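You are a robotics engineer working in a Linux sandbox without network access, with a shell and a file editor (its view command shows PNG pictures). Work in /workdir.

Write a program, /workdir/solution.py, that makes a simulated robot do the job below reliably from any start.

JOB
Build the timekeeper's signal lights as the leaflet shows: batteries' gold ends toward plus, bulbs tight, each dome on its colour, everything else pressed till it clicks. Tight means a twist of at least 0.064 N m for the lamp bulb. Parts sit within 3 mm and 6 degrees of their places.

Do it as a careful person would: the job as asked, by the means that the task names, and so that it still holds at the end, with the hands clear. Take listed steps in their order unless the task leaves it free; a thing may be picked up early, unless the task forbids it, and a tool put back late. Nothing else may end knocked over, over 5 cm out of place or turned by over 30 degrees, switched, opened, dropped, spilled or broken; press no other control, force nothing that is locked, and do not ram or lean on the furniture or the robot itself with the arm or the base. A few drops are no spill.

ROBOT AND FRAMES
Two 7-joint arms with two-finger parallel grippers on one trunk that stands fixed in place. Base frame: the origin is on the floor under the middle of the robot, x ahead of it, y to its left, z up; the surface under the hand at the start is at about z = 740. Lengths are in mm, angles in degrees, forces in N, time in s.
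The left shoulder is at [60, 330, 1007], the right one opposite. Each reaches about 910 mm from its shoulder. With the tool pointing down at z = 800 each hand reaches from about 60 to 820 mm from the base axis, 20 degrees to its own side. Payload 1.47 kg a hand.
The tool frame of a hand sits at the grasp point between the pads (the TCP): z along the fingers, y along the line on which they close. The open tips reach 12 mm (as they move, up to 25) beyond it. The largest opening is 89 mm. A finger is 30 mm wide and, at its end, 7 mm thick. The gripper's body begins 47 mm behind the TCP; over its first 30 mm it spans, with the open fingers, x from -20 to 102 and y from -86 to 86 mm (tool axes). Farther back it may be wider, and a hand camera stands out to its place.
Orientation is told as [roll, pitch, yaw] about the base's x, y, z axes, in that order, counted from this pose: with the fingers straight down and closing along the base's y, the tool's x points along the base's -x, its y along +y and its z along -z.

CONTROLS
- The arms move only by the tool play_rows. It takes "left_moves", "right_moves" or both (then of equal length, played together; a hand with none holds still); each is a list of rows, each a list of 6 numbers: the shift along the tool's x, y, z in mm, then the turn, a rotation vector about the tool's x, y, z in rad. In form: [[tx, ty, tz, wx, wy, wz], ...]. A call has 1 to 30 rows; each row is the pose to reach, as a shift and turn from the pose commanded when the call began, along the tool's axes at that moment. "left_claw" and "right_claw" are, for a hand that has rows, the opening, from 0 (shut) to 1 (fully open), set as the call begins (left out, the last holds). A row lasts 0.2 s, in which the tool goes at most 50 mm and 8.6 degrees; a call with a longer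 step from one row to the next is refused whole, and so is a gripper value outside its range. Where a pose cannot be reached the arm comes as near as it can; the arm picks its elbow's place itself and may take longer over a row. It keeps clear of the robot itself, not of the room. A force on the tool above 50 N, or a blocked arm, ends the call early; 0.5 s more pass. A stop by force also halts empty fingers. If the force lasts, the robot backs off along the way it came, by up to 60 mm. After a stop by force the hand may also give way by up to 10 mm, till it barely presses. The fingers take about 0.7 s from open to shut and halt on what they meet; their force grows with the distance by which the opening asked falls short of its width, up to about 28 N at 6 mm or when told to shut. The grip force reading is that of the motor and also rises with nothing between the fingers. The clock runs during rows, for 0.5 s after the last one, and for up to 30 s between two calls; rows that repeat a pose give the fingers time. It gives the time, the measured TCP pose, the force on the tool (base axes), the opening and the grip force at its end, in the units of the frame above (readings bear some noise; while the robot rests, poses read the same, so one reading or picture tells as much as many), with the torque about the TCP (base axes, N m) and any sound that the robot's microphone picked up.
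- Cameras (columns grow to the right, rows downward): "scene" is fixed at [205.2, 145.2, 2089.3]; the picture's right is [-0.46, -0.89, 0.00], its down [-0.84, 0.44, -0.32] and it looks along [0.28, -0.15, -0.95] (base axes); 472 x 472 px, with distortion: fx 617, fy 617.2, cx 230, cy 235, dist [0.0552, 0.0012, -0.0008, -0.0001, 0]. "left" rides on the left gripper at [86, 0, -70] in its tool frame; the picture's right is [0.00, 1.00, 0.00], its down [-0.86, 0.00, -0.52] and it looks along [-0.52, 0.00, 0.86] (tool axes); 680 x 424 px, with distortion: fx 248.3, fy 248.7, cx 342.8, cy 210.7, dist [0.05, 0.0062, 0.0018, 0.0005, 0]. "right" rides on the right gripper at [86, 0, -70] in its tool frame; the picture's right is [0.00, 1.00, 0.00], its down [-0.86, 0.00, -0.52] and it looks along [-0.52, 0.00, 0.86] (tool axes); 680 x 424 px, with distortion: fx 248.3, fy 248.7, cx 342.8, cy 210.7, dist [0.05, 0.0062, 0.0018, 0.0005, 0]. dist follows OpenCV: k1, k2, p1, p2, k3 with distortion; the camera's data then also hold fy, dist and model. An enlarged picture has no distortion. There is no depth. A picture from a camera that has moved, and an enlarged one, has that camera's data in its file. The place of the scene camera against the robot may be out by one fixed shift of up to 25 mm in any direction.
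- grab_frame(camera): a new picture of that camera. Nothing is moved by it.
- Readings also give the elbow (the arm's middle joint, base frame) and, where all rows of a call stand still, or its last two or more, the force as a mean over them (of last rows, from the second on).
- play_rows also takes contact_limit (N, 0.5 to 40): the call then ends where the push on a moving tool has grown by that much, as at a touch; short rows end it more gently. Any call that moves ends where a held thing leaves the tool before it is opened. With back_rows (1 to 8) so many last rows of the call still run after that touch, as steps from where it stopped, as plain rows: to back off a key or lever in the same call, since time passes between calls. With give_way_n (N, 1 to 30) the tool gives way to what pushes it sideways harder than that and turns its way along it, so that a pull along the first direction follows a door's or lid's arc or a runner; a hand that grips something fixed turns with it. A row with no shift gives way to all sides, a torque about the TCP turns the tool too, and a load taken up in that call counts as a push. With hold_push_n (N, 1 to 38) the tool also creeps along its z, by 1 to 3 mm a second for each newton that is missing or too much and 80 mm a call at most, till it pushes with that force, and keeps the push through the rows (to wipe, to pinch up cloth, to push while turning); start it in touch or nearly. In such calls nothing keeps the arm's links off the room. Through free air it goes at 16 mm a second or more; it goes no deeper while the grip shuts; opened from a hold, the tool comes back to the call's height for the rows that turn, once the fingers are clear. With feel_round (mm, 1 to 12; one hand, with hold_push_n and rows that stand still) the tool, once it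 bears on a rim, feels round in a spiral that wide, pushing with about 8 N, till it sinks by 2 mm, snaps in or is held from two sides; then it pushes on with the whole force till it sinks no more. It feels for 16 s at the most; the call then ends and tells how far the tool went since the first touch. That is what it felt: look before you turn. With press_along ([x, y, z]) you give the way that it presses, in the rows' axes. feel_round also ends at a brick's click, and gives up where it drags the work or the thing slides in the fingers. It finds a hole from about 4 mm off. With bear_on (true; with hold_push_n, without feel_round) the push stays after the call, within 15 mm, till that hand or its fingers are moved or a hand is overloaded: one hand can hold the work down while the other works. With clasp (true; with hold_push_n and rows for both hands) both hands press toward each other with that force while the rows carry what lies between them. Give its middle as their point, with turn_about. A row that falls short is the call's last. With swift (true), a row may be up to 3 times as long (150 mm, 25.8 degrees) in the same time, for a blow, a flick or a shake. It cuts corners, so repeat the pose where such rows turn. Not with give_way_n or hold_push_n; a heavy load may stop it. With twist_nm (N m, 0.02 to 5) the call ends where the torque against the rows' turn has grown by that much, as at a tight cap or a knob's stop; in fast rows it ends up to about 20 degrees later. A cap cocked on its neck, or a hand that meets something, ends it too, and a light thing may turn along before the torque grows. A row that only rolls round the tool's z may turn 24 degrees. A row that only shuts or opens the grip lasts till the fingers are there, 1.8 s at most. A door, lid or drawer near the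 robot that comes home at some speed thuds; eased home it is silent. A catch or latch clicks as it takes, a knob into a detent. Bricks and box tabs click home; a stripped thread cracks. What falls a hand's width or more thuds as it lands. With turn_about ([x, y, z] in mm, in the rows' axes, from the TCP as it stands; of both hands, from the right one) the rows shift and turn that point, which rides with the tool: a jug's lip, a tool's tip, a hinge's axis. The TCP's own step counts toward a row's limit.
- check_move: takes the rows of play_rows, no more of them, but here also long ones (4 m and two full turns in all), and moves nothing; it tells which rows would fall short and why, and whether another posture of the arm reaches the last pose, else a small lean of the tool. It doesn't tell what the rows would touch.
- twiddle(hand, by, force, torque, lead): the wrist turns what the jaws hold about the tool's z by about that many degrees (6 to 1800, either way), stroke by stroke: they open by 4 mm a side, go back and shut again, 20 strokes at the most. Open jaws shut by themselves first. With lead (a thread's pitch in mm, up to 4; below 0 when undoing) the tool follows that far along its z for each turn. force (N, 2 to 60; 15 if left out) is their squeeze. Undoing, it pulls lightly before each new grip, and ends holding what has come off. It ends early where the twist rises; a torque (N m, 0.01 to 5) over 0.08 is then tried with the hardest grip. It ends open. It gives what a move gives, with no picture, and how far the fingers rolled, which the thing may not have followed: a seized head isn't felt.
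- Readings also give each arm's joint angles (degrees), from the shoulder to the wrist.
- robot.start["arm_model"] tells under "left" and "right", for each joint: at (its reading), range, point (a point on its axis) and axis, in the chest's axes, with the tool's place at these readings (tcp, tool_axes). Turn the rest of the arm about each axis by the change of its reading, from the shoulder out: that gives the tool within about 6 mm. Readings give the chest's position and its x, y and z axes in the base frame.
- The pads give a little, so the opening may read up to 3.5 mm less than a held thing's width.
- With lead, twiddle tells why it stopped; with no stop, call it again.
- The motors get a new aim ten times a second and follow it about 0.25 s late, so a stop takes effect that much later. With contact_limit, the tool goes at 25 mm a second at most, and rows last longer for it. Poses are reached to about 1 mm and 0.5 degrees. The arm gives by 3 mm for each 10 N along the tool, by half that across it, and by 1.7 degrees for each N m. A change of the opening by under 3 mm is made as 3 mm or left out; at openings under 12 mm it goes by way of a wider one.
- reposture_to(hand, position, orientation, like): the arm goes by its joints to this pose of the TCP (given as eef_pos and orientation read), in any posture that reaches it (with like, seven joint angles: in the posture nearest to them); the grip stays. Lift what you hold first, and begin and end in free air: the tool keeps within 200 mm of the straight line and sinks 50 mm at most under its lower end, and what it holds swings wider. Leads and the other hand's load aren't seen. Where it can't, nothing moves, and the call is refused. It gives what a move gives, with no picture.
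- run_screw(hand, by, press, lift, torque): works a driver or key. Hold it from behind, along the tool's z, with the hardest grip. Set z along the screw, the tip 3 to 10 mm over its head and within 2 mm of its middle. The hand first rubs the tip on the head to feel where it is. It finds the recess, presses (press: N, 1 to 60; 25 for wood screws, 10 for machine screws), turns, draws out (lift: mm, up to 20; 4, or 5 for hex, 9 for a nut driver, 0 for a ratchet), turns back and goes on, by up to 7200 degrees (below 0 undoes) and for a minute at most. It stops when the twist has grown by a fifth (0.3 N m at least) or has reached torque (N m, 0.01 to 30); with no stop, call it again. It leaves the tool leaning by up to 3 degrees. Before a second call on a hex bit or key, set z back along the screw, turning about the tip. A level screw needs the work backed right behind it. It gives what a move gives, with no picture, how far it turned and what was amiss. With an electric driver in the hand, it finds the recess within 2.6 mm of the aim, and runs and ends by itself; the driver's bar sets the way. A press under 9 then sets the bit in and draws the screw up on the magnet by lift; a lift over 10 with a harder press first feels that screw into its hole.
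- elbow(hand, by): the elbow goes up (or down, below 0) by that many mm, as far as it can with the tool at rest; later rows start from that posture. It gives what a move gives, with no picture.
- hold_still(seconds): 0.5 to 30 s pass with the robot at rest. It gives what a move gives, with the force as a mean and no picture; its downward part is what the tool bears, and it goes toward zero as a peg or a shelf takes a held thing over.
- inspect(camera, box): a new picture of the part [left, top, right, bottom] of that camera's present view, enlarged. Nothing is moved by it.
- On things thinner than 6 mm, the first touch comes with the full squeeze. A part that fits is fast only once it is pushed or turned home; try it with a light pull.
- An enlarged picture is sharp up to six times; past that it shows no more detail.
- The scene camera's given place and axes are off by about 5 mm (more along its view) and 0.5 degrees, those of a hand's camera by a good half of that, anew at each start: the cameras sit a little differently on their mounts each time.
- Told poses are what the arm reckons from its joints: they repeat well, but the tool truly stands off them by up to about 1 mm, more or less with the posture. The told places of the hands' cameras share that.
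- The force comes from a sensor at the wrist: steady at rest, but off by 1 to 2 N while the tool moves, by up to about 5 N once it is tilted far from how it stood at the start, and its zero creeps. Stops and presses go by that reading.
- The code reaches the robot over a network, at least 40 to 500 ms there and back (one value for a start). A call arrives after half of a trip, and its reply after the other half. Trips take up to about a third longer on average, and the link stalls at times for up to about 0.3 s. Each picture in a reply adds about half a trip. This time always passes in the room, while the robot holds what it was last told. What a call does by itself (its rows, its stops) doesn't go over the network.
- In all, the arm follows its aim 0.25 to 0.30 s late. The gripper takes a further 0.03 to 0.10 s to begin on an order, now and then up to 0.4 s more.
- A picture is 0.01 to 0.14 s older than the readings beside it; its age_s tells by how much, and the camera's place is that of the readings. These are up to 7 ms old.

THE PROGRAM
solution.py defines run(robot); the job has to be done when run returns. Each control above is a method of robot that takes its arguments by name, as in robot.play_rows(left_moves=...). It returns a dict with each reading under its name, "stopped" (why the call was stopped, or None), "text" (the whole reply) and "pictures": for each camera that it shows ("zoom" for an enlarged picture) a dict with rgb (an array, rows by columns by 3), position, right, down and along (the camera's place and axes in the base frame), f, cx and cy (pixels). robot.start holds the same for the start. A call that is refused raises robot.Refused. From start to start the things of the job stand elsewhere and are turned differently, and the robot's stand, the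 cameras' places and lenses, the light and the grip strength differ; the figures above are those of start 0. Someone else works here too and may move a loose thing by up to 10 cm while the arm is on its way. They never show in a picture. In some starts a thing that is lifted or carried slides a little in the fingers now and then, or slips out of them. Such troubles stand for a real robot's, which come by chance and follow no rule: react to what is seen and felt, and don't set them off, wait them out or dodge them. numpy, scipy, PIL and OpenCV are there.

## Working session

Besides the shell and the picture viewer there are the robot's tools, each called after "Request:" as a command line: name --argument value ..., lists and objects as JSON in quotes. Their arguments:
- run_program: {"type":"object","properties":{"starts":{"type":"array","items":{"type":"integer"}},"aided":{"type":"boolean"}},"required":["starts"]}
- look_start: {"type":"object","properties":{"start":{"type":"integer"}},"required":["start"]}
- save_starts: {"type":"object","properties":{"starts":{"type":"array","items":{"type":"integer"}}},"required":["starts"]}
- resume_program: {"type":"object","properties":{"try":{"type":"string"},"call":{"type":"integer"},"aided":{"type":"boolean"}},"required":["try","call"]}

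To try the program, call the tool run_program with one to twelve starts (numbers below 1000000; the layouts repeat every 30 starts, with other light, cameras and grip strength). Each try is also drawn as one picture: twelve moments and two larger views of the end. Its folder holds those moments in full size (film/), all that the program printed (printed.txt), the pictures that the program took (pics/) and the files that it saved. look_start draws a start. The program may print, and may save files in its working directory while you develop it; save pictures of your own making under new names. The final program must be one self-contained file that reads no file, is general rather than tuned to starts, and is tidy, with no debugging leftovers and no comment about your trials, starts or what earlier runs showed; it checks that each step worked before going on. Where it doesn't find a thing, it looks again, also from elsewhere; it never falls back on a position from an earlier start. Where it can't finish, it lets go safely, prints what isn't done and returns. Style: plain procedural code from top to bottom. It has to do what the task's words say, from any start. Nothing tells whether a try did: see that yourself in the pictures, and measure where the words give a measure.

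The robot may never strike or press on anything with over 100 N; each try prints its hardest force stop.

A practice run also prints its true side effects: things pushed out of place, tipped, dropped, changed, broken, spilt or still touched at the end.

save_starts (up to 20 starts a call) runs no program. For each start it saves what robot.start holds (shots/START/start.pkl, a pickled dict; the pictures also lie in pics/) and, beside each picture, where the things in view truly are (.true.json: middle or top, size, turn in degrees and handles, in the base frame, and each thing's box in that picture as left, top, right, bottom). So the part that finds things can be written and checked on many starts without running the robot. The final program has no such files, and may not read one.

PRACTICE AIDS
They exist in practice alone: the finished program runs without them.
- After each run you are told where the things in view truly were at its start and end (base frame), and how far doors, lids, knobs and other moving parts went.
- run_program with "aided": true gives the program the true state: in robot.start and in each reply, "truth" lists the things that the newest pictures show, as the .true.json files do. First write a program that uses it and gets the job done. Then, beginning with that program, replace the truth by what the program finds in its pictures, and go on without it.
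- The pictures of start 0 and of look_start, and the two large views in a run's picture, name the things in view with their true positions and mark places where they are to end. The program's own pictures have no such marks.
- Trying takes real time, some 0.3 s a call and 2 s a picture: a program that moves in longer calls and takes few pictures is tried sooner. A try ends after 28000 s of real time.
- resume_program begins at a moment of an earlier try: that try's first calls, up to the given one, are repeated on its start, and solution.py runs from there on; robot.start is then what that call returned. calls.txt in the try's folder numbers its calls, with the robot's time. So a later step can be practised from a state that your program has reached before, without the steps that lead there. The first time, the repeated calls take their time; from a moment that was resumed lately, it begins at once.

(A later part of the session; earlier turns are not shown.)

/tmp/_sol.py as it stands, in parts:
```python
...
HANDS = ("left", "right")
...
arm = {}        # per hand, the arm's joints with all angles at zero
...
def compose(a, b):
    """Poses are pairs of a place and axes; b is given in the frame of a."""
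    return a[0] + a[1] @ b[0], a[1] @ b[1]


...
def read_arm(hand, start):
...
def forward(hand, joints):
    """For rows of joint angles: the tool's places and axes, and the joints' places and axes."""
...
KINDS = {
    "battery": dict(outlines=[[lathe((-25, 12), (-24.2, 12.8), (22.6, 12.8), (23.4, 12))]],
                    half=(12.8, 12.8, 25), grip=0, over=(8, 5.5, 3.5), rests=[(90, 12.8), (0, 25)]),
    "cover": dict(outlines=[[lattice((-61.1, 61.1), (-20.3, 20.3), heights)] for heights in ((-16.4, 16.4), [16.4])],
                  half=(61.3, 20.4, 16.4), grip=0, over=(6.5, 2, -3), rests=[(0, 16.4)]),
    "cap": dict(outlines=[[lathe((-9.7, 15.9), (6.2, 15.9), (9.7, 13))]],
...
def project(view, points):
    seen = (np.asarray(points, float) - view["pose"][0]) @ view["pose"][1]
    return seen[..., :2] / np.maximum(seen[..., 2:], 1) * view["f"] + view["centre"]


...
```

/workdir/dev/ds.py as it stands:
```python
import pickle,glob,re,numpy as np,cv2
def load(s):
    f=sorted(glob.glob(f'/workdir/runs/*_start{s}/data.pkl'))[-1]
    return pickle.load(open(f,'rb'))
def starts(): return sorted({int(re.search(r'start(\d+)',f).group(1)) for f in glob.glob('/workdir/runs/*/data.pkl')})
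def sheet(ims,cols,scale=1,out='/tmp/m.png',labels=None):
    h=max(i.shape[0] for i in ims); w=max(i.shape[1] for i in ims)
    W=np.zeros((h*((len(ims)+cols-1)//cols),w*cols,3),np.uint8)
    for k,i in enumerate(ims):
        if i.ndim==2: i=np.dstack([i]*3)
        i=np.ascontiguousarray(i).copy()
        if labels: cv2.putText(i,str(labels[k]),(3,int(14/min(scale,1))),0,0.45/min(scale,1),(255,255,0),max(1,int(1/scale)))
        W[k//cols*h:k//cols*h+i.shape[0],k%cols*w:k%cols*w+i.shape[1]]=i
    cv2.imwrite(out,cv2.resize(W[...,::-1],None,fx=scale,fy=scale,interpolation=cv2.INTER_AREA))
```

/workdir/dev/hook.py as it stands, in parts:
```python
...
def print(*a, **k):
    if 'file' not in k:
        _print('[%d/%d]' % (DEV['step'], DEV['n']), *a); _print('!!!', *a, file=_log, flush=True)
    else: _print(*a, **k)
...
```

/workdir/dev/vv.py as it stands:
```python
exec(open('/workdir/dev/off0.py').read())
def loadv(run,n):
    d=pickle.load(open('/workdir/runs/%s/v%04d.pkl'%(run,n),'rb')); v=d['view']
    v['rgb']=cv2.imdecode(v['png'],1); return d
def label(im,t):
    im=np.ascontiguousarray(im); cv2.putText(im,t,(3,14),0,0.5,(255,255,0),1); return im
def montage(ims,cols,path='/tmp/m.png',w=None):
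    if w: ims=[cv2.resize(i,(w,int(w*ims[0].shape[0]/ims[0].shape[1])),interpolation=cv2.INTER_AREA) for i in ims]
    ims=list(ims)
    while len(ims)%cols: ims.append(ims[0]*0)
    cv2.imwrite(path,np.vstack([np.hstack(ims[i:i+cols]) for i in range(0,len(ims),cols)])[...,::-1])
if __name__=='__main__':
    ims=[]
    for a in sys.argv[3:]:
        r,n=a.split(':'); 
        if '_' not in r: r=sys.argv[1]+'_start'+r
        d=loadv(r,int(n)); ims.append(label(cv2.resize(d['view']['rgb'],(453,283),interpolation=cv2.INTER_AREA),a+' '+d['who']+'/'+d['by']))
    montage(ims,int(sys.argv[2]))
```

```bash
cd /workdir; tail -32 runs/019_start7/log.txt | cut -c1-220; echo; tail -36 runs/019_start13/log.txt | cut -c1-220; echo; tail -24 runs/019_start0/log.txt | cut -c1-330
```

```text
  #53 107s go_to_view/travel repo l [404.1 -33.6 860.4] F[ 2.6 -2.2  0.8] op 55.1   J48,22,0,155,3,-57,0
  #54 110s go_to_view/travel repo l [ 390.9    0.5 1046.5] F[ 0.8 -0.5  0.2] op 55.1   J44,-16,-1,126,6,51,-20
!!! no place to look from
  #56 114s go_to_view/travel repo l [317.5  -2.7 869.3] F[ 2.8 -1.9 -0.1] op 55.1   J49,-10,4,153,-97,18,120
  #58 116s go_to_view/travel repo l [361.9 -50.3 866.2] F[ 1.7 -1.  -0.7] op 55.1   J50,5,6,132,-29,35,79
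!!! reflector believed [420.  -50.  760.5] tilt 90 true [412.0, -57.0, 761.0] 90 -136.0 h 135
!!! reflector (180, 8) cost 54.78549820053993 29.999999999999993 60.00000000000001
  #60 129s take/set_opening play l [362.  -50.2 866.2] F[ 1.5 -0.7 -0.9] op 61.0   J50,5,6,131,-28,35,78
  #61 131s take/travel repo l [425.7 -70.9 859.9] F[-0.9 -0.1 -0.5] op 61.0   J46,48,1,63,0,98,2
  #62 132s take/travel repo l [425.1 -70.5 829.4] F[-0.9 -0.3 -0.3] op 61.0   J46,49,1,65,0,94,2
  #64 134s <module>/take play l [425.4 -70.7 819.3] F[-1.  -0.3 -0.3] op 55.1   J46,50,1,66,0,93,2
  #65 136s <module>/take play l [425.2 -70.7 779.2] F[-0.9 -0.2 -0.3] op 55.1 {'contact_limit': 6}  J45,53,2,67,0,89,2
  #66 138s <module>/take play l [425.2 -70.7 779.3] F[-0.9 -0.2 -0.2] op 40.0   J45,53,2,67,0,89,2
  #67 140s <module>/take play l [425.3 -70.7 829.4] F[-0.9 -0.2 -0.5] op 40.0   J45,49,2,65,0,94,2
  #68 141s lay_down/travel repo l [425.2 -70.6 949.4] F[-0.8 -0.2 -0.8] op 40.0   J45,47,2,50,0,112,3
  #69 144s lay_down/travel repo l [ 439.4 -173.5  882.5] F[ 0.6 -0.1  0. ] op 40.0   J50,25,2,101,-2,37,2
  #70 146s lay_down/travel repo l [ 330.3 -123.5  950.4] F[ 1.9 -1.9  1.4] op 40.0   J60,4,-2,153,-2,-37,0
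  #71 147s lay_down/travel repo l [ 330.4 -124.5  806.8] F[ 1.4 -1.8  1.5] op 40.0   J57,36,1,146,0,-62,-1
  #73 149s <module>/lay_down play l [ 330.5 -124.2  776.9] F[ 1.6 -1.8  1.6] op 40.0   J57,43,1,143,0,-66,-1
  #74 152s <module>/lay_down play l [ 331.  -124.4  767.1] F[ 1.7 -1.8  2.3] op 40.0 {'contact_limit': 4} ['stopped in row 12 (left hand): the force on the tool changed by as much as was asked; the commanded pose now l']
  #75 154s lay_down/let_go play l [ 331.  -124.4  767.1] F[ 1.6 -1.8  1.7] op 54.8   J57,45,1,142,0,-67,-1
  #76 155s lay_down/let_go play l [ 330.4 -124.   812.2] F[ 1.5 -1.8  1.5] op 54.8   J56,35,2,146,0,-62,-1
  #77 156s go_to_view/travel repo l [ 330.2 -123.9  859.8] F[ 1.6 -1.8  1.4] op 54.8   J56,24,2,150,0,-54,-1
  #78 159s go_to_view/travel repo l [ 311.3  -89.6 1034.4] F[ 0.4 -0.2  0.1] op 54.8   J56,-11,1,124,1,48,-1
  #80 163s go_to_view/travel repo l [ 243.8 -139.9  860.1] F[ 3.2 -2.4 -1.4] op 54.8   J95,15,-12,123,-54,51,123
  #81 164s go_to_view/travel repo l [ 244.2 -140.4  820.7] F[ 3.  -2.3 -1.5] op 54.8   J94,20,-12,123,-57,47,127
  #83 165s go_to_view/travel repo l [ 244.3 -140.5  900.2] F[ 3.2 -2.6 -1.1] op 54.8   J94,10,-10,123,-52,55,118
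  #84 168s go_to_view/travel repo l [342.9 -97.2 858.2] F[ 0.3 -0.9 -1.1] op 54.8   J60,27,1,96,-13,73,-4
  #85 172s go_to_view/travel repo l [ 430.8 -107.6  899.7] F[-2.7  0.7  1.8] op 54.8   J26,43,13,71,26,90,-127
  #86 173s go_to_view/travel repo l [ 430.7 -107.2  820.4] F[-2.7  0.7  1.9] op 54.8   J29,49,10,74,27,83,-132
  #88 174s go_to_view/travel repo l [ 431.  -106.7  859.5] F[-2.8  0.5  1.6] op 54.8   J28,46,11,73,27,86,-130
  #89 175s go_to_view/travel repo l [ 390.5 -110.6  853.4] F[-1.3  0.6  0.5] op 54.8   J40,25,6,102,19,57,-114

  #173 336s go_to_view/travel repo r [331.6  20.4 861.1] F[ 0.3 -0.1 -0.5] op 46.2   J55,-1,1,140,-29,33,80
!!! cap believed [390.   20.  755.9] tilt 90 true [390.0, 20.0, 756.0] 90 135.0 h 45
!!! cap (180, 9.7) cost 63.689402222251445 29.999999999999993 60.00000000000001
  #175 351s take/set_opening play l [ 229.8  620.1 1030. ] F[ 0.1 -0.6 -0.1] op 51.4   J-60,-27,0,132,0,75,0
  #176 354s park/travel repo r [ 461.2 -381.4  949.9] F[-0.3  0.   0. ] op 46.2   J-2,-14,0,136,-14,54,40
  #177 357s park/travel repo r [ 230.9 -619.4 1030.2] F[0.4 0.3 0. ] op 46.2   J-60,-27,0,132,0,75,0
  #178 359s park/travel play r [ 229.4 -620.  1030.2] F[ 0.2  0.4 -0.2] op 46.2   J-60,-28,0,132,0,75,0
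  #179 362s take/travel repo l [454.9 393.5 952.3] F[ 0.9  0.1 -0.3] op 51.4   J0,-8,-1,128,-16,66,-27
  #180 364s take/travel repo l [377.6   7.5 860.2] F[ 0.8 -0.3  0.4] op 51.4   J61,10,-3,124,-34,57,-54
  #181 365s take/travel repo l [376.9   7.4 824.9] F[ 0.7 -0.4  0.5] op 51.4   J60,14,-3,126,-36,52,-51
  #183 368s <module>/take play l [376.8   6.6 814.1] F[ 0.8 -0.6  0.9] op 45.5   J60,16,-3,126,-37,51,-50
  #184 371s <module>/take play l [376.9   6.9 774.3] F[ 0.5 -0.6  0.6] op 45.5 {'contact_limit': 6}  J60,21,-4,126,-40,46,-46
  #185 372s <module>/take play l [376.8   6.9 774.4] F[ 0.5 -0.6  0.7] op 30.7   J60,21,-4,126,-40,46,-46
  #186 374s <module>/take play l [376.1   6.3 824.5] F[ 0.8 -0.3  0.1] op 30.7   J60,14,-2,125,-37,52,-51
  #187 376s lay_down/travel repo l [376.6   5.9 950.6] F[ 0.7 -0.1  0.5] op 30.7   J59,2,0,119,-31,69,-61
  #188 378s lay_down/travel repo l [ 329.3 -117.2  891.1] F[-0.5 -0.8 -0.1] op 30.7   J58,3,0,136,-17,15,-30
  #188+ reposture_to REFUSED it found no way there; nothing moved {'hand': 'left', 'position': [330.7077279113204, -124.00224750465145, 949.999120239796], 'orientation': [-0.3022649748155218, 59.89985863421055, 119.74084
  #189 379s lay_down/travel repo l [ 324.1 -138.5  910.7] F[-1.1 -1.  -0.4] op 30.7   J56,3,2,144,-9,-10,-14
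  #190 381s lay_down/travel repo l [ 330.8 -124.7  950.2] F[-1.1 -1.2  0. ] op 30.7   J55,4,3,153,-1,-37,0
  #191 382s lay_down/travel repo l [ 330.7 -124.1  808.2] F[-1.  -1.2  0.1] op 30.7   J57,36,1,146,-1,-62,-1
  #193 384s <module>/lay_down play l [ 330.8 -124.1  777.9] F[-1.6 -1.1  0. ] op 30.7   J57,42,1,143,-1,-66,-1
  #194 387s <module>/lay_down play l [ 331.2 -124.   768.1] F[-1.2 -1.3  0.9] op 30.7 {'contact_limit': 4} ['stopped in row 12 (left hand): the force on the tool changed by as much as was asked; the commanded pose now l'
  #195 389s lay_down/let_go play l [ 331.2 -124.   768.1] F[-1.3 -1.1  0.2] op 45.9   J57,45,1,142,-1,-67,-1
  #196 391s lay_down/let_go play l [ 330.5 -123.8  813.4] F[-1.9 -1.6 -0.1] op 45.9   J56,35,2,147,0,-61,-1
  #197 392s go_to_view/travel repo l [ 330.6 -123.5  860.3] F[-1.  -1.4 -0.4] op 45.9   J56,24,2,150,0,-54,-1
  #198 395s go_to_view/travel repo l [ 311.   -89.  1035.6] F[-0.5 -0.7  0.1] op 45.9   J54,-12,4,124,1,48,-2
  #200 398s go_to_view/travel repo l [ 243.7 -140.3  860.3] F[ 0.2 -1.2  0.7] op 45.9   J95,15,-12,124,-55,50,123
  #201 399s go_to_view/travel repo l [ 244.2 -140.   823. ] F[ 0.2 -1.   0.4] op 45.9   J94,20,-12,124,-57,47,127
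  #203 402s go_to_view/travel repo l [ 243.5 -139.9  899.5] F[-0.1 -1.2  0.4] op 45.9   J94,10,-10,123,-53,54,119
  #203+ reposture_to REFUSED it found no way there; nothing moved {'hand': 'left', 'position': [343.6657822511221, -96.02480176339247, 858.8559197544785], 'orientation': [-9.430041970335596, -18.263585911961332, 109.4373
  #204 404s go_to_view/travel repo l [ 308.7 -113.5  879.7] F[ 0.9 -0.8  0.5] op 45.9   J77,19,-5,110,-32,63,57
  #205 406s go_to_view/travel repo l [343.8 -96.1 858.5] F[ 0.7 -0.2  0.4] op 45.9   J59,27,2,97,-13,72,-4
  #206 409s go_to_view/travel repo l [ 430.3 -106.7  899.6] F[-0.9  0.1 -0.4] op 45.9   J26,43,14,72,25,89,-126
  #207 411s go_to_view/travel repo l [ 430.6 -106.3  823.1] F[-0.7  0.4 -0.6] op 45.9   J29,49,10,74,27,83,-132
  #209 413s go_to_view/travel repo l [ 430.9 -106.2  859.7] F[-0.6  0.1 -0.7] op 45.9   J28,46,11,73,27,86,-130
  #210 415s go_to_view/travel repo l [ 390.7 -110.3  854.6] F[-0.7 -0.4  0.2] op 45.9   J40,25,6,102,18,58,-114

!!! reflector believed [310.  -30.  760.5] tilt 90 true [303.0, -37.0, 761.0] 90 44.0 h 135
!!! reflector (180, 8) cost 62.90408472945556 29.999999999999993 60.00000000000001
  #64 127s take/set_opening play l [ 230.1  620.3 1029.7] F[-0.1 -0.3  0. ] op 60.9   J-60,-27,0,132,0,75,0
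  #65 130s park/travel repo r [ 429.5 -347.2  949.9] F[ 0.  -0.1 -0.2] op 55.8   J1,-16,1,137,-12,62,57
  #66 132s park/travel repo r [ 229.8 -619.9 1030.2] F[ 0.2  0.  -0.1] op 55.8   J-60,-27,0,132,0,75,0
  #67 134s take/travel repo l [468.4 342.8 969.9] F[-0.7 -0.8  0.4] op 60.9   J-9,0,6,114,2,80,4
  #68 137s take/travel repo l [317.  -49.4 860.1] F[-0.3 -0.5  0.1] op 60.9   J52,28,1,95,3,85,7
  #69 139s take/travel repo l [316.5 -50.1 829.3] F[-0.6 -1.1  0.1] op 60.9   J52,31,1,96,3,81,7
  #71 140s <module>/take play l [316.7 -50.5 819.7] F[-0.5 -0.4  0.1] op 54.7   J52,32,1,97,3,80,7
  #72 143s <module>/take play l [316.6 -50.6 779.1] F[-0.2 -0.9  0.4] op 54.7 {'contact_limit': 6}  J52,35,2,98,3,75,7
  #73 145s <module>/take play l [316.5 -50.7 780. ] F[-0.3 -0.7  0.4] op 39.4   J52,35,2,98,3,75,7
  #74 146s <module>/take play l [316.4 -50.2 830.1] F[-0.4 -0.7  0. ] op 39.4   J51,31,2,96,3,81,7
  #75 148s lay_down/travel repo l [316.7 -49.8 899.2] F[-0.2 -0.9  0. ] op 39.4   J51,26,2,92,3,90,8
  #75+ reposture_to REFUSED it found no way there; nothing moved {'hand': 'left', 'position': [296.1559390921668, -43.70591115113052, 900.0338714378406], 'orientation': [-0.10001447590251496, 60.10002825816765, -135.08667819867753], 'like': [92.52069136245412, 25.63768288598492, -13.233256611550082, 107.79262215849363, -40.69518
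  #76 151s lay_down/travel repo l [300.5 -26.1 879. ] F[ 0.1 -0.3 -0.7] op 39.4   J70,25,-2,100,-19,90,75
  #76+ reposture_to REFUSED it found no way there; nothing moved {'hand': 'left', 'position': [296.1559390921668, -43.70591115113052, 900.0338714378406], 'orientation': [-0.10001447590251496, 60.10002825816765, -135.08667819867753], 'like': [92.52069136245412, 25.63768288598492, -13.233256611550082, 107.79262215849363, -40.69518
  #77 153s lay_down/travel repo l [300.4 -28.9 886.2] F[ 0.3 -0.3 -0.9] op 39.4   J79,25,-5,103,-30,90,108
  #77+ reposture_to REFUSED it found no way there; nothing moved {'hand': 'left', 'position': [296.1559390921668, -43.70591115113052, 900.0338714378406], 'orientation': [-0.10001447590251496, 60.10002825816765, -135.08667819867753], 'like': [92.52069136245412, 25.63768288598492, -13.233256611550082, 107.79262215849363, -40.69518
  #77+ reposture_to REFUSED it found no way there; nothing moved {'hand': 'left', 'position': [298.5150048431183, -34.890118783371236, 891.9991269898042], 'orientation': [-24.33689991920247, 51.16227735559461, -157.20661428800065], 'like': [87.40307769629685, 25.68612996108557, -11.25331333716747, 105.89214834195772, -35.1889287
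  #78 154s travel/follow play l [298.9 -32.9 890.1] F[ 0.   0.  -0.9] op 39.4  ['left hand out of reach, approached as far as the arm can: row 2 (row 2: the arm would meet the other arm; shor'] J84,25,-9,105,-34,89,119
  #78+ reposture_to REFUSED it found no way there; nothing moved {'hand': 'left', 'position': [296.1559390921668, -43.70591115113052, 900.0338714378406], 'orientation': [-0.10001447590251496, 60.10002825816765, -135.08667819867753], 'like': [92.52069136245412, 25.63768288598492, -13.233256611550082, 107.79262215849363, -40.69518
  #79 155s travel/follow play l [298.8 -32.9 890. ] F[ 0.2  0.2 -1.1] op 39.4  ['left hand out of reach, approached as far as the arm can: row 1 (row 1: the arm would meet the other arm; shor'] J84,25,-9,105,-34,89,119
!!! SETBACK the arm fell short on its way
  #80 156s <module>/recover play l [298.8 -32.8 890. ] F[ 0.3  0.  -1. ] op 39.4  ['left hand out of reach, approached as far as the arm can: row 1 (row 1: the arm would meet the other arm; shor'] J84,25,-9,105,-34,89,119
```

```bash
cd /workdir; for r in 019_start0 019_start7 019_start13; do python3 - $r <<'E'
import pickle,glob,sys
print(sys.argv[1],[(d['n'],d['who'][:6],len(d['truth'])) for d in (pickle.load(open(f,'rb')) for f in sorted(glob.glob('/workdir/runs/%s/v*.pkl'%sys.argv[1]))) if d['n']>30])
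E
done
```

```text
019_start0 [(32, 'ring_v', 16), (34, 'locate', 16), (39, 'take', 16), (47, 'look_i', 16), (54, 'shoot', 16), (56, 'shoot', 16), (61, 'shoot', 16), (63, 'shoot', 16), (70, 'take', 16)]
019_start7 [(32, 'locate', 16), (38, 'take', 16), (48, 'look_i', 16), (55, 'shoot', 16), (57, 'shoot', 16), (59, 'shoot', 16), (63, 'take', 16), (72, 'look_i', 16), (79, 'shoot', 0), (82, 'shoot', 0), (87, 'shoot', 0), (90, 'shoot', 0)]
019_start13 [(31, 'ring_v', 16), (33, 'locate', 16), (37, 'take', 16), (46, 'look_i', 16), (53, 'shoot', 16), (55, 'shoot', 16), (58, 'shoot', 16), (64, 'take', 16), (73, 'look_i', 16), (80, 'shoot', 15), (83, 'shoot', 16), (86, 'shoot', 16), (93, 'take', 16), (102, 'look_i', 16), (109, 'shoot', 16), (111, 'shoot', 16), (113, 'shoot', 16), (120, 'take', 16), (129, 'look_i', 16), (136, 'shoot', 15), (140, 'shoot', 16), (143, 'shoot', 16), (146, 'locate', 16), (153, 'take', 16), (162, 'look_i', 16), (169, 'shoot', 16), (172, 'shoot', 16), (174, 'shoot', 16), (182, 'take', 16), (192, 'look_i', 16), (199, 'shoot', 0), (202, 'shoot', 0), (208, 'shoot', 0), (211, 'shoot', 0)]
```

View /workdir/runs/019_start13/film.png

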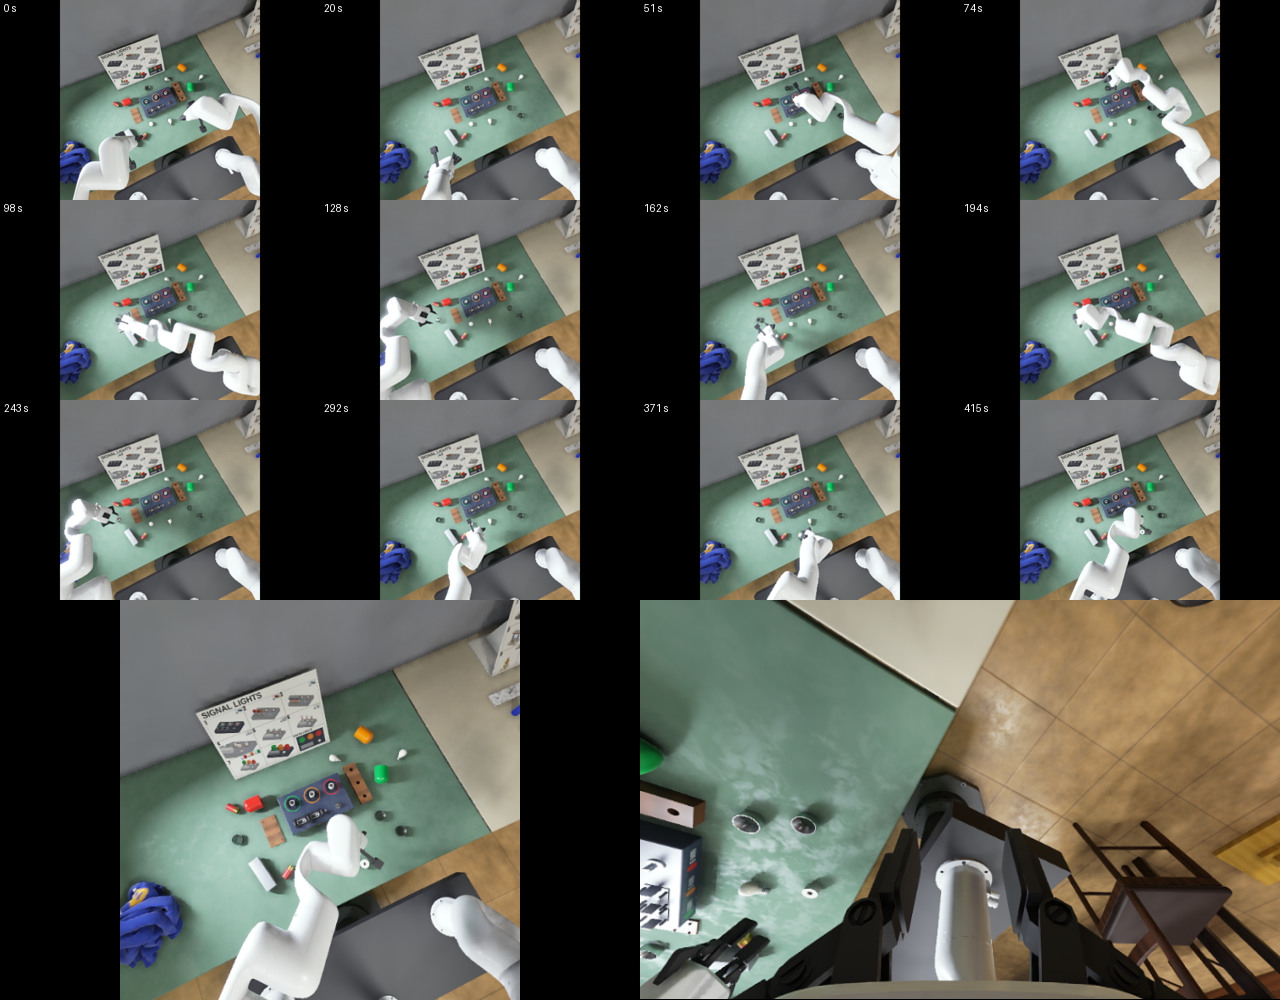

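```bash
cd /workdir; cat > /tmp/a.py <<'E'
__name__='x'
exec(open('/workdir/dev/vv.py').read())
ims=[]
for r in sys.argv[1:]:
  for f in sorted(glob.glob('/workdir/runs/%s/v*.pkl'%r)):
    d=pickle.load(open(f,'rb'))
    if d['part'] and d['who'] in('take','look_in_hand','shoot'):
        v=loadv(r,d['n'])['view']
        p=compose(v['tool'],d['held'][v['hand']][1]) if d['held'] else d['part']['pose']
        c=project(v,p[0]).astype(int); h=int((max(KINDS[d['part']['kind']]['half'])+18)*v['f']/np.linalg.norm(p[0]-v['pose'][0]))
        c=np.clip(c,0,[v['rgb'].shape[1],v['rgb'].shape[0]])
        im=np.pad(v['rgb'],((h,h),(h,h),(0,0)))[c[1]:c[1]+2*h,c[0]:c[0]+2*h]
        ims.append(label(cv2.resize(im,(170,170),interpolation=cv2.INTER_CUBIC),'%s:%d %s'%(r[9:],d['n'],d['who'][:5])))
montage(ims,8)
E
python3 /tmp/a.py 019_start0 019_start7 019_start13
```

```text
(no output)
```

View /tmp/m.png

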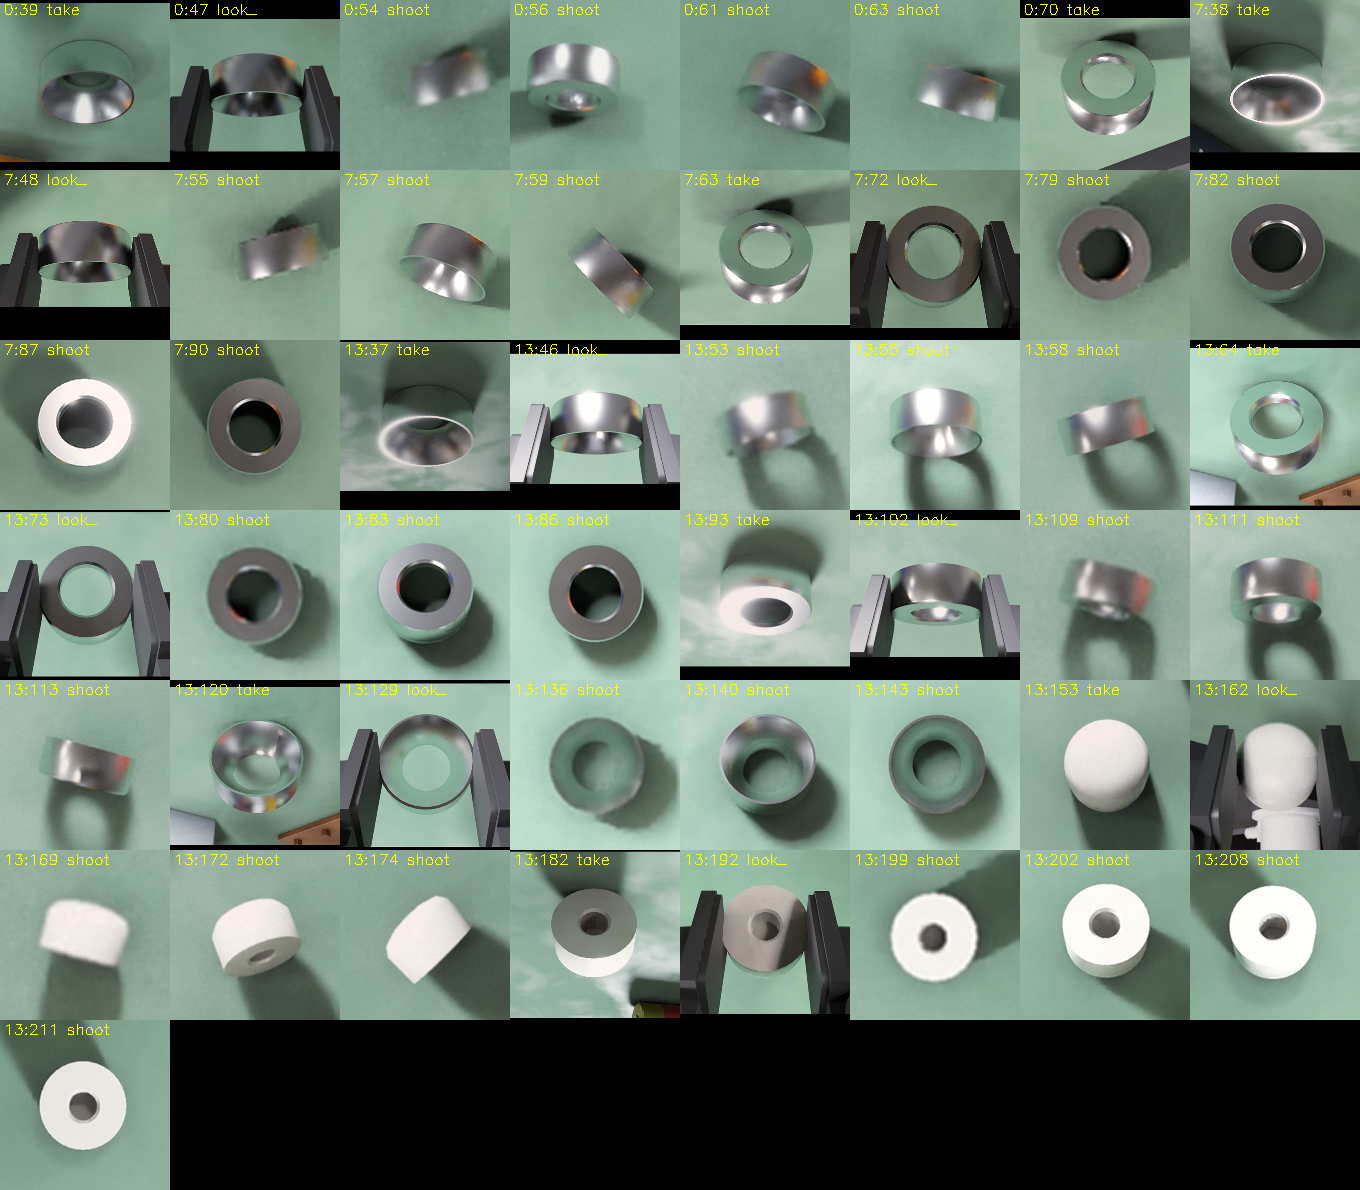

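```bash
cd /workdir; cat > /tmp/b.py <<'E'
exec(open('/workdir/dev/off0.py').read())
import re
rows=[]
for run in sorted(glob.glob('/workdir/runs/01[89]_*')):
    s=int(run.split('start')[1]); st=pickle.load(open(f'/workdir/shots/{s}/start.pkl','rb'))
    for h in HANDS: read_arm(h,st)
    for l in open(run+'/log.txt'):
        m=re.search(r' (play|repo|twid) ([lr]) \[.* J([-0-9,]+)$',l.strip())
        if not m: continue
        h='left' if m[2]=='l' else 'right'; j=np.array([[float(x) for x in m[3].split(',')]])
        p,R,pts,_=forward(h,j); o=arm['left' if h=='right' else 'right']['points']
        w=p[0]-200*R[0][:,2]
        rows.append((np.linalg.norm(w-o[1]),np.linalg.norm((w-o[0])[:2]),np.linalg.norm(pts[0,3]-o[1]),w[0],run[-10:],l[:9],w.round(),'reach' in l or 'meet' in l))
print(o.round())
rows.sort(key=lambda r:r[0])
for r in rows[:14]: print('%.0f %.0f elbow %.0f'%r[:3],*r[4:])
rows.sort(key=lambda r:r[3])
for r in [r for r in rows if abs(r[6][1])<400][:10]: print('%.0f %.0f elbow %.0f'%r[:3],*r[4:])
E
python3 /tmp/b.py; grep -h "out of reach" runs/01[4-9]*/log.txt | grep -o "(row.*" | cut -c1-70 | sort | uniq -c | sort -rn | head
```

```text
[[  60. -330. 1007.]
 [  60. -330. 1007.]
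 [  60. -330. 1300.]
 [ 112. -330. 1300.]
 [  35. -330. 1642.]
 [  35. -330. 1642.]
 [ -41. -330. 1739.]]
190 190 elbow 598 019_start7   #80 163 [ 105. -146. 1015.] False
193 190 elbow 572 019_start7   #81 164 [ 108. -146.  976.] False
194 194 elbow 598 19_start13   #200 39 [ 104. -141. 1009.] False
198 193 elbow 624 19_start13   #203 40 [ 102. -142. 1053.] False
199 195 elbow 572 19_start13   #201 39 [ 108. -141.  970.] False
199 194 elbow 624 019_start7   #83 165 [ 103. -141. 1052.] False
223 223 elbow 549 019_start0   #78 154 [ 211. -167. 1016.] True
223 223 elbow 549 019_start0   #79 155 [ 211. -167. 1016.] True
223 223 elbow 549 019_start0   #80 156 [ 211. -167. 1016.] True
229 229 elbow 551 019_start0   #77 153 [ 222. -169. 1024.] False
233 228 elbow 583 19_start13   #204 40 [ 222. -170. 1052.] False
245 242 elbow 573 019_start0   #45 87s [170. 114. 969.] False
245 242 elbow 573 019_start0   #52 97s [170. 114. 969.] False
256 242 elbow 542 019_start0   #51 96s [166. 113. 922.] False
265 264 elbow 639 019_start0   #60 114 [ 99.  69. 985.] False
198 193 elbow 624 19_start13   #203 40 [ 102. -142. 1053.] False
199 194 elbow 624 019_start7   #83 165 [ 103. -141. 1052.] False
194 194 elbow 598 19_start13   #200 39 [ 104. -141. 1009.] False
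190 190 elbow 598 019_start7   #80 163 [ 105. -146. 1015.] False
267 265 elbow 675 019_start0   #59 113 [ 107.   69. 1041.] False
199 195 elbow 572 19_start13   #201 39 [ 108. -141.  970.] False
193 190 elbow 572 019_start7   #81 164 [ 108. -146.  976.] False
426 426 elbow 750 19_start13   #170 33 [ 166.  -82. 1014.] False
256 242 elbow 542 019_start0   #51 96s [166. 113. 922.] False
      2 (row 1: the arm would meet the other arm; shor'] J84,25,-9,105,-34,89,
      1 (row 5: the arm would meet the other arm; shor']
      1 (row 5: the arm is stretched; short by 9.0 mm '] J22,69,1,22,7,106,26
      1 (row 3: the arm is stretched; short by 9.0 mm '] J21,70,8,22,1,105,27
      1 (row 3: the arm is stretched; short by 11.0 mm', 'stops so far: 3, the
      1 (row 2: the arm would meet the other arm; shor'] J84,25,-9,105,-34,89,
      1 (row 1: the arm is stretched; short by 9.0 mm '] J22,68,1,24,7,105,26
```

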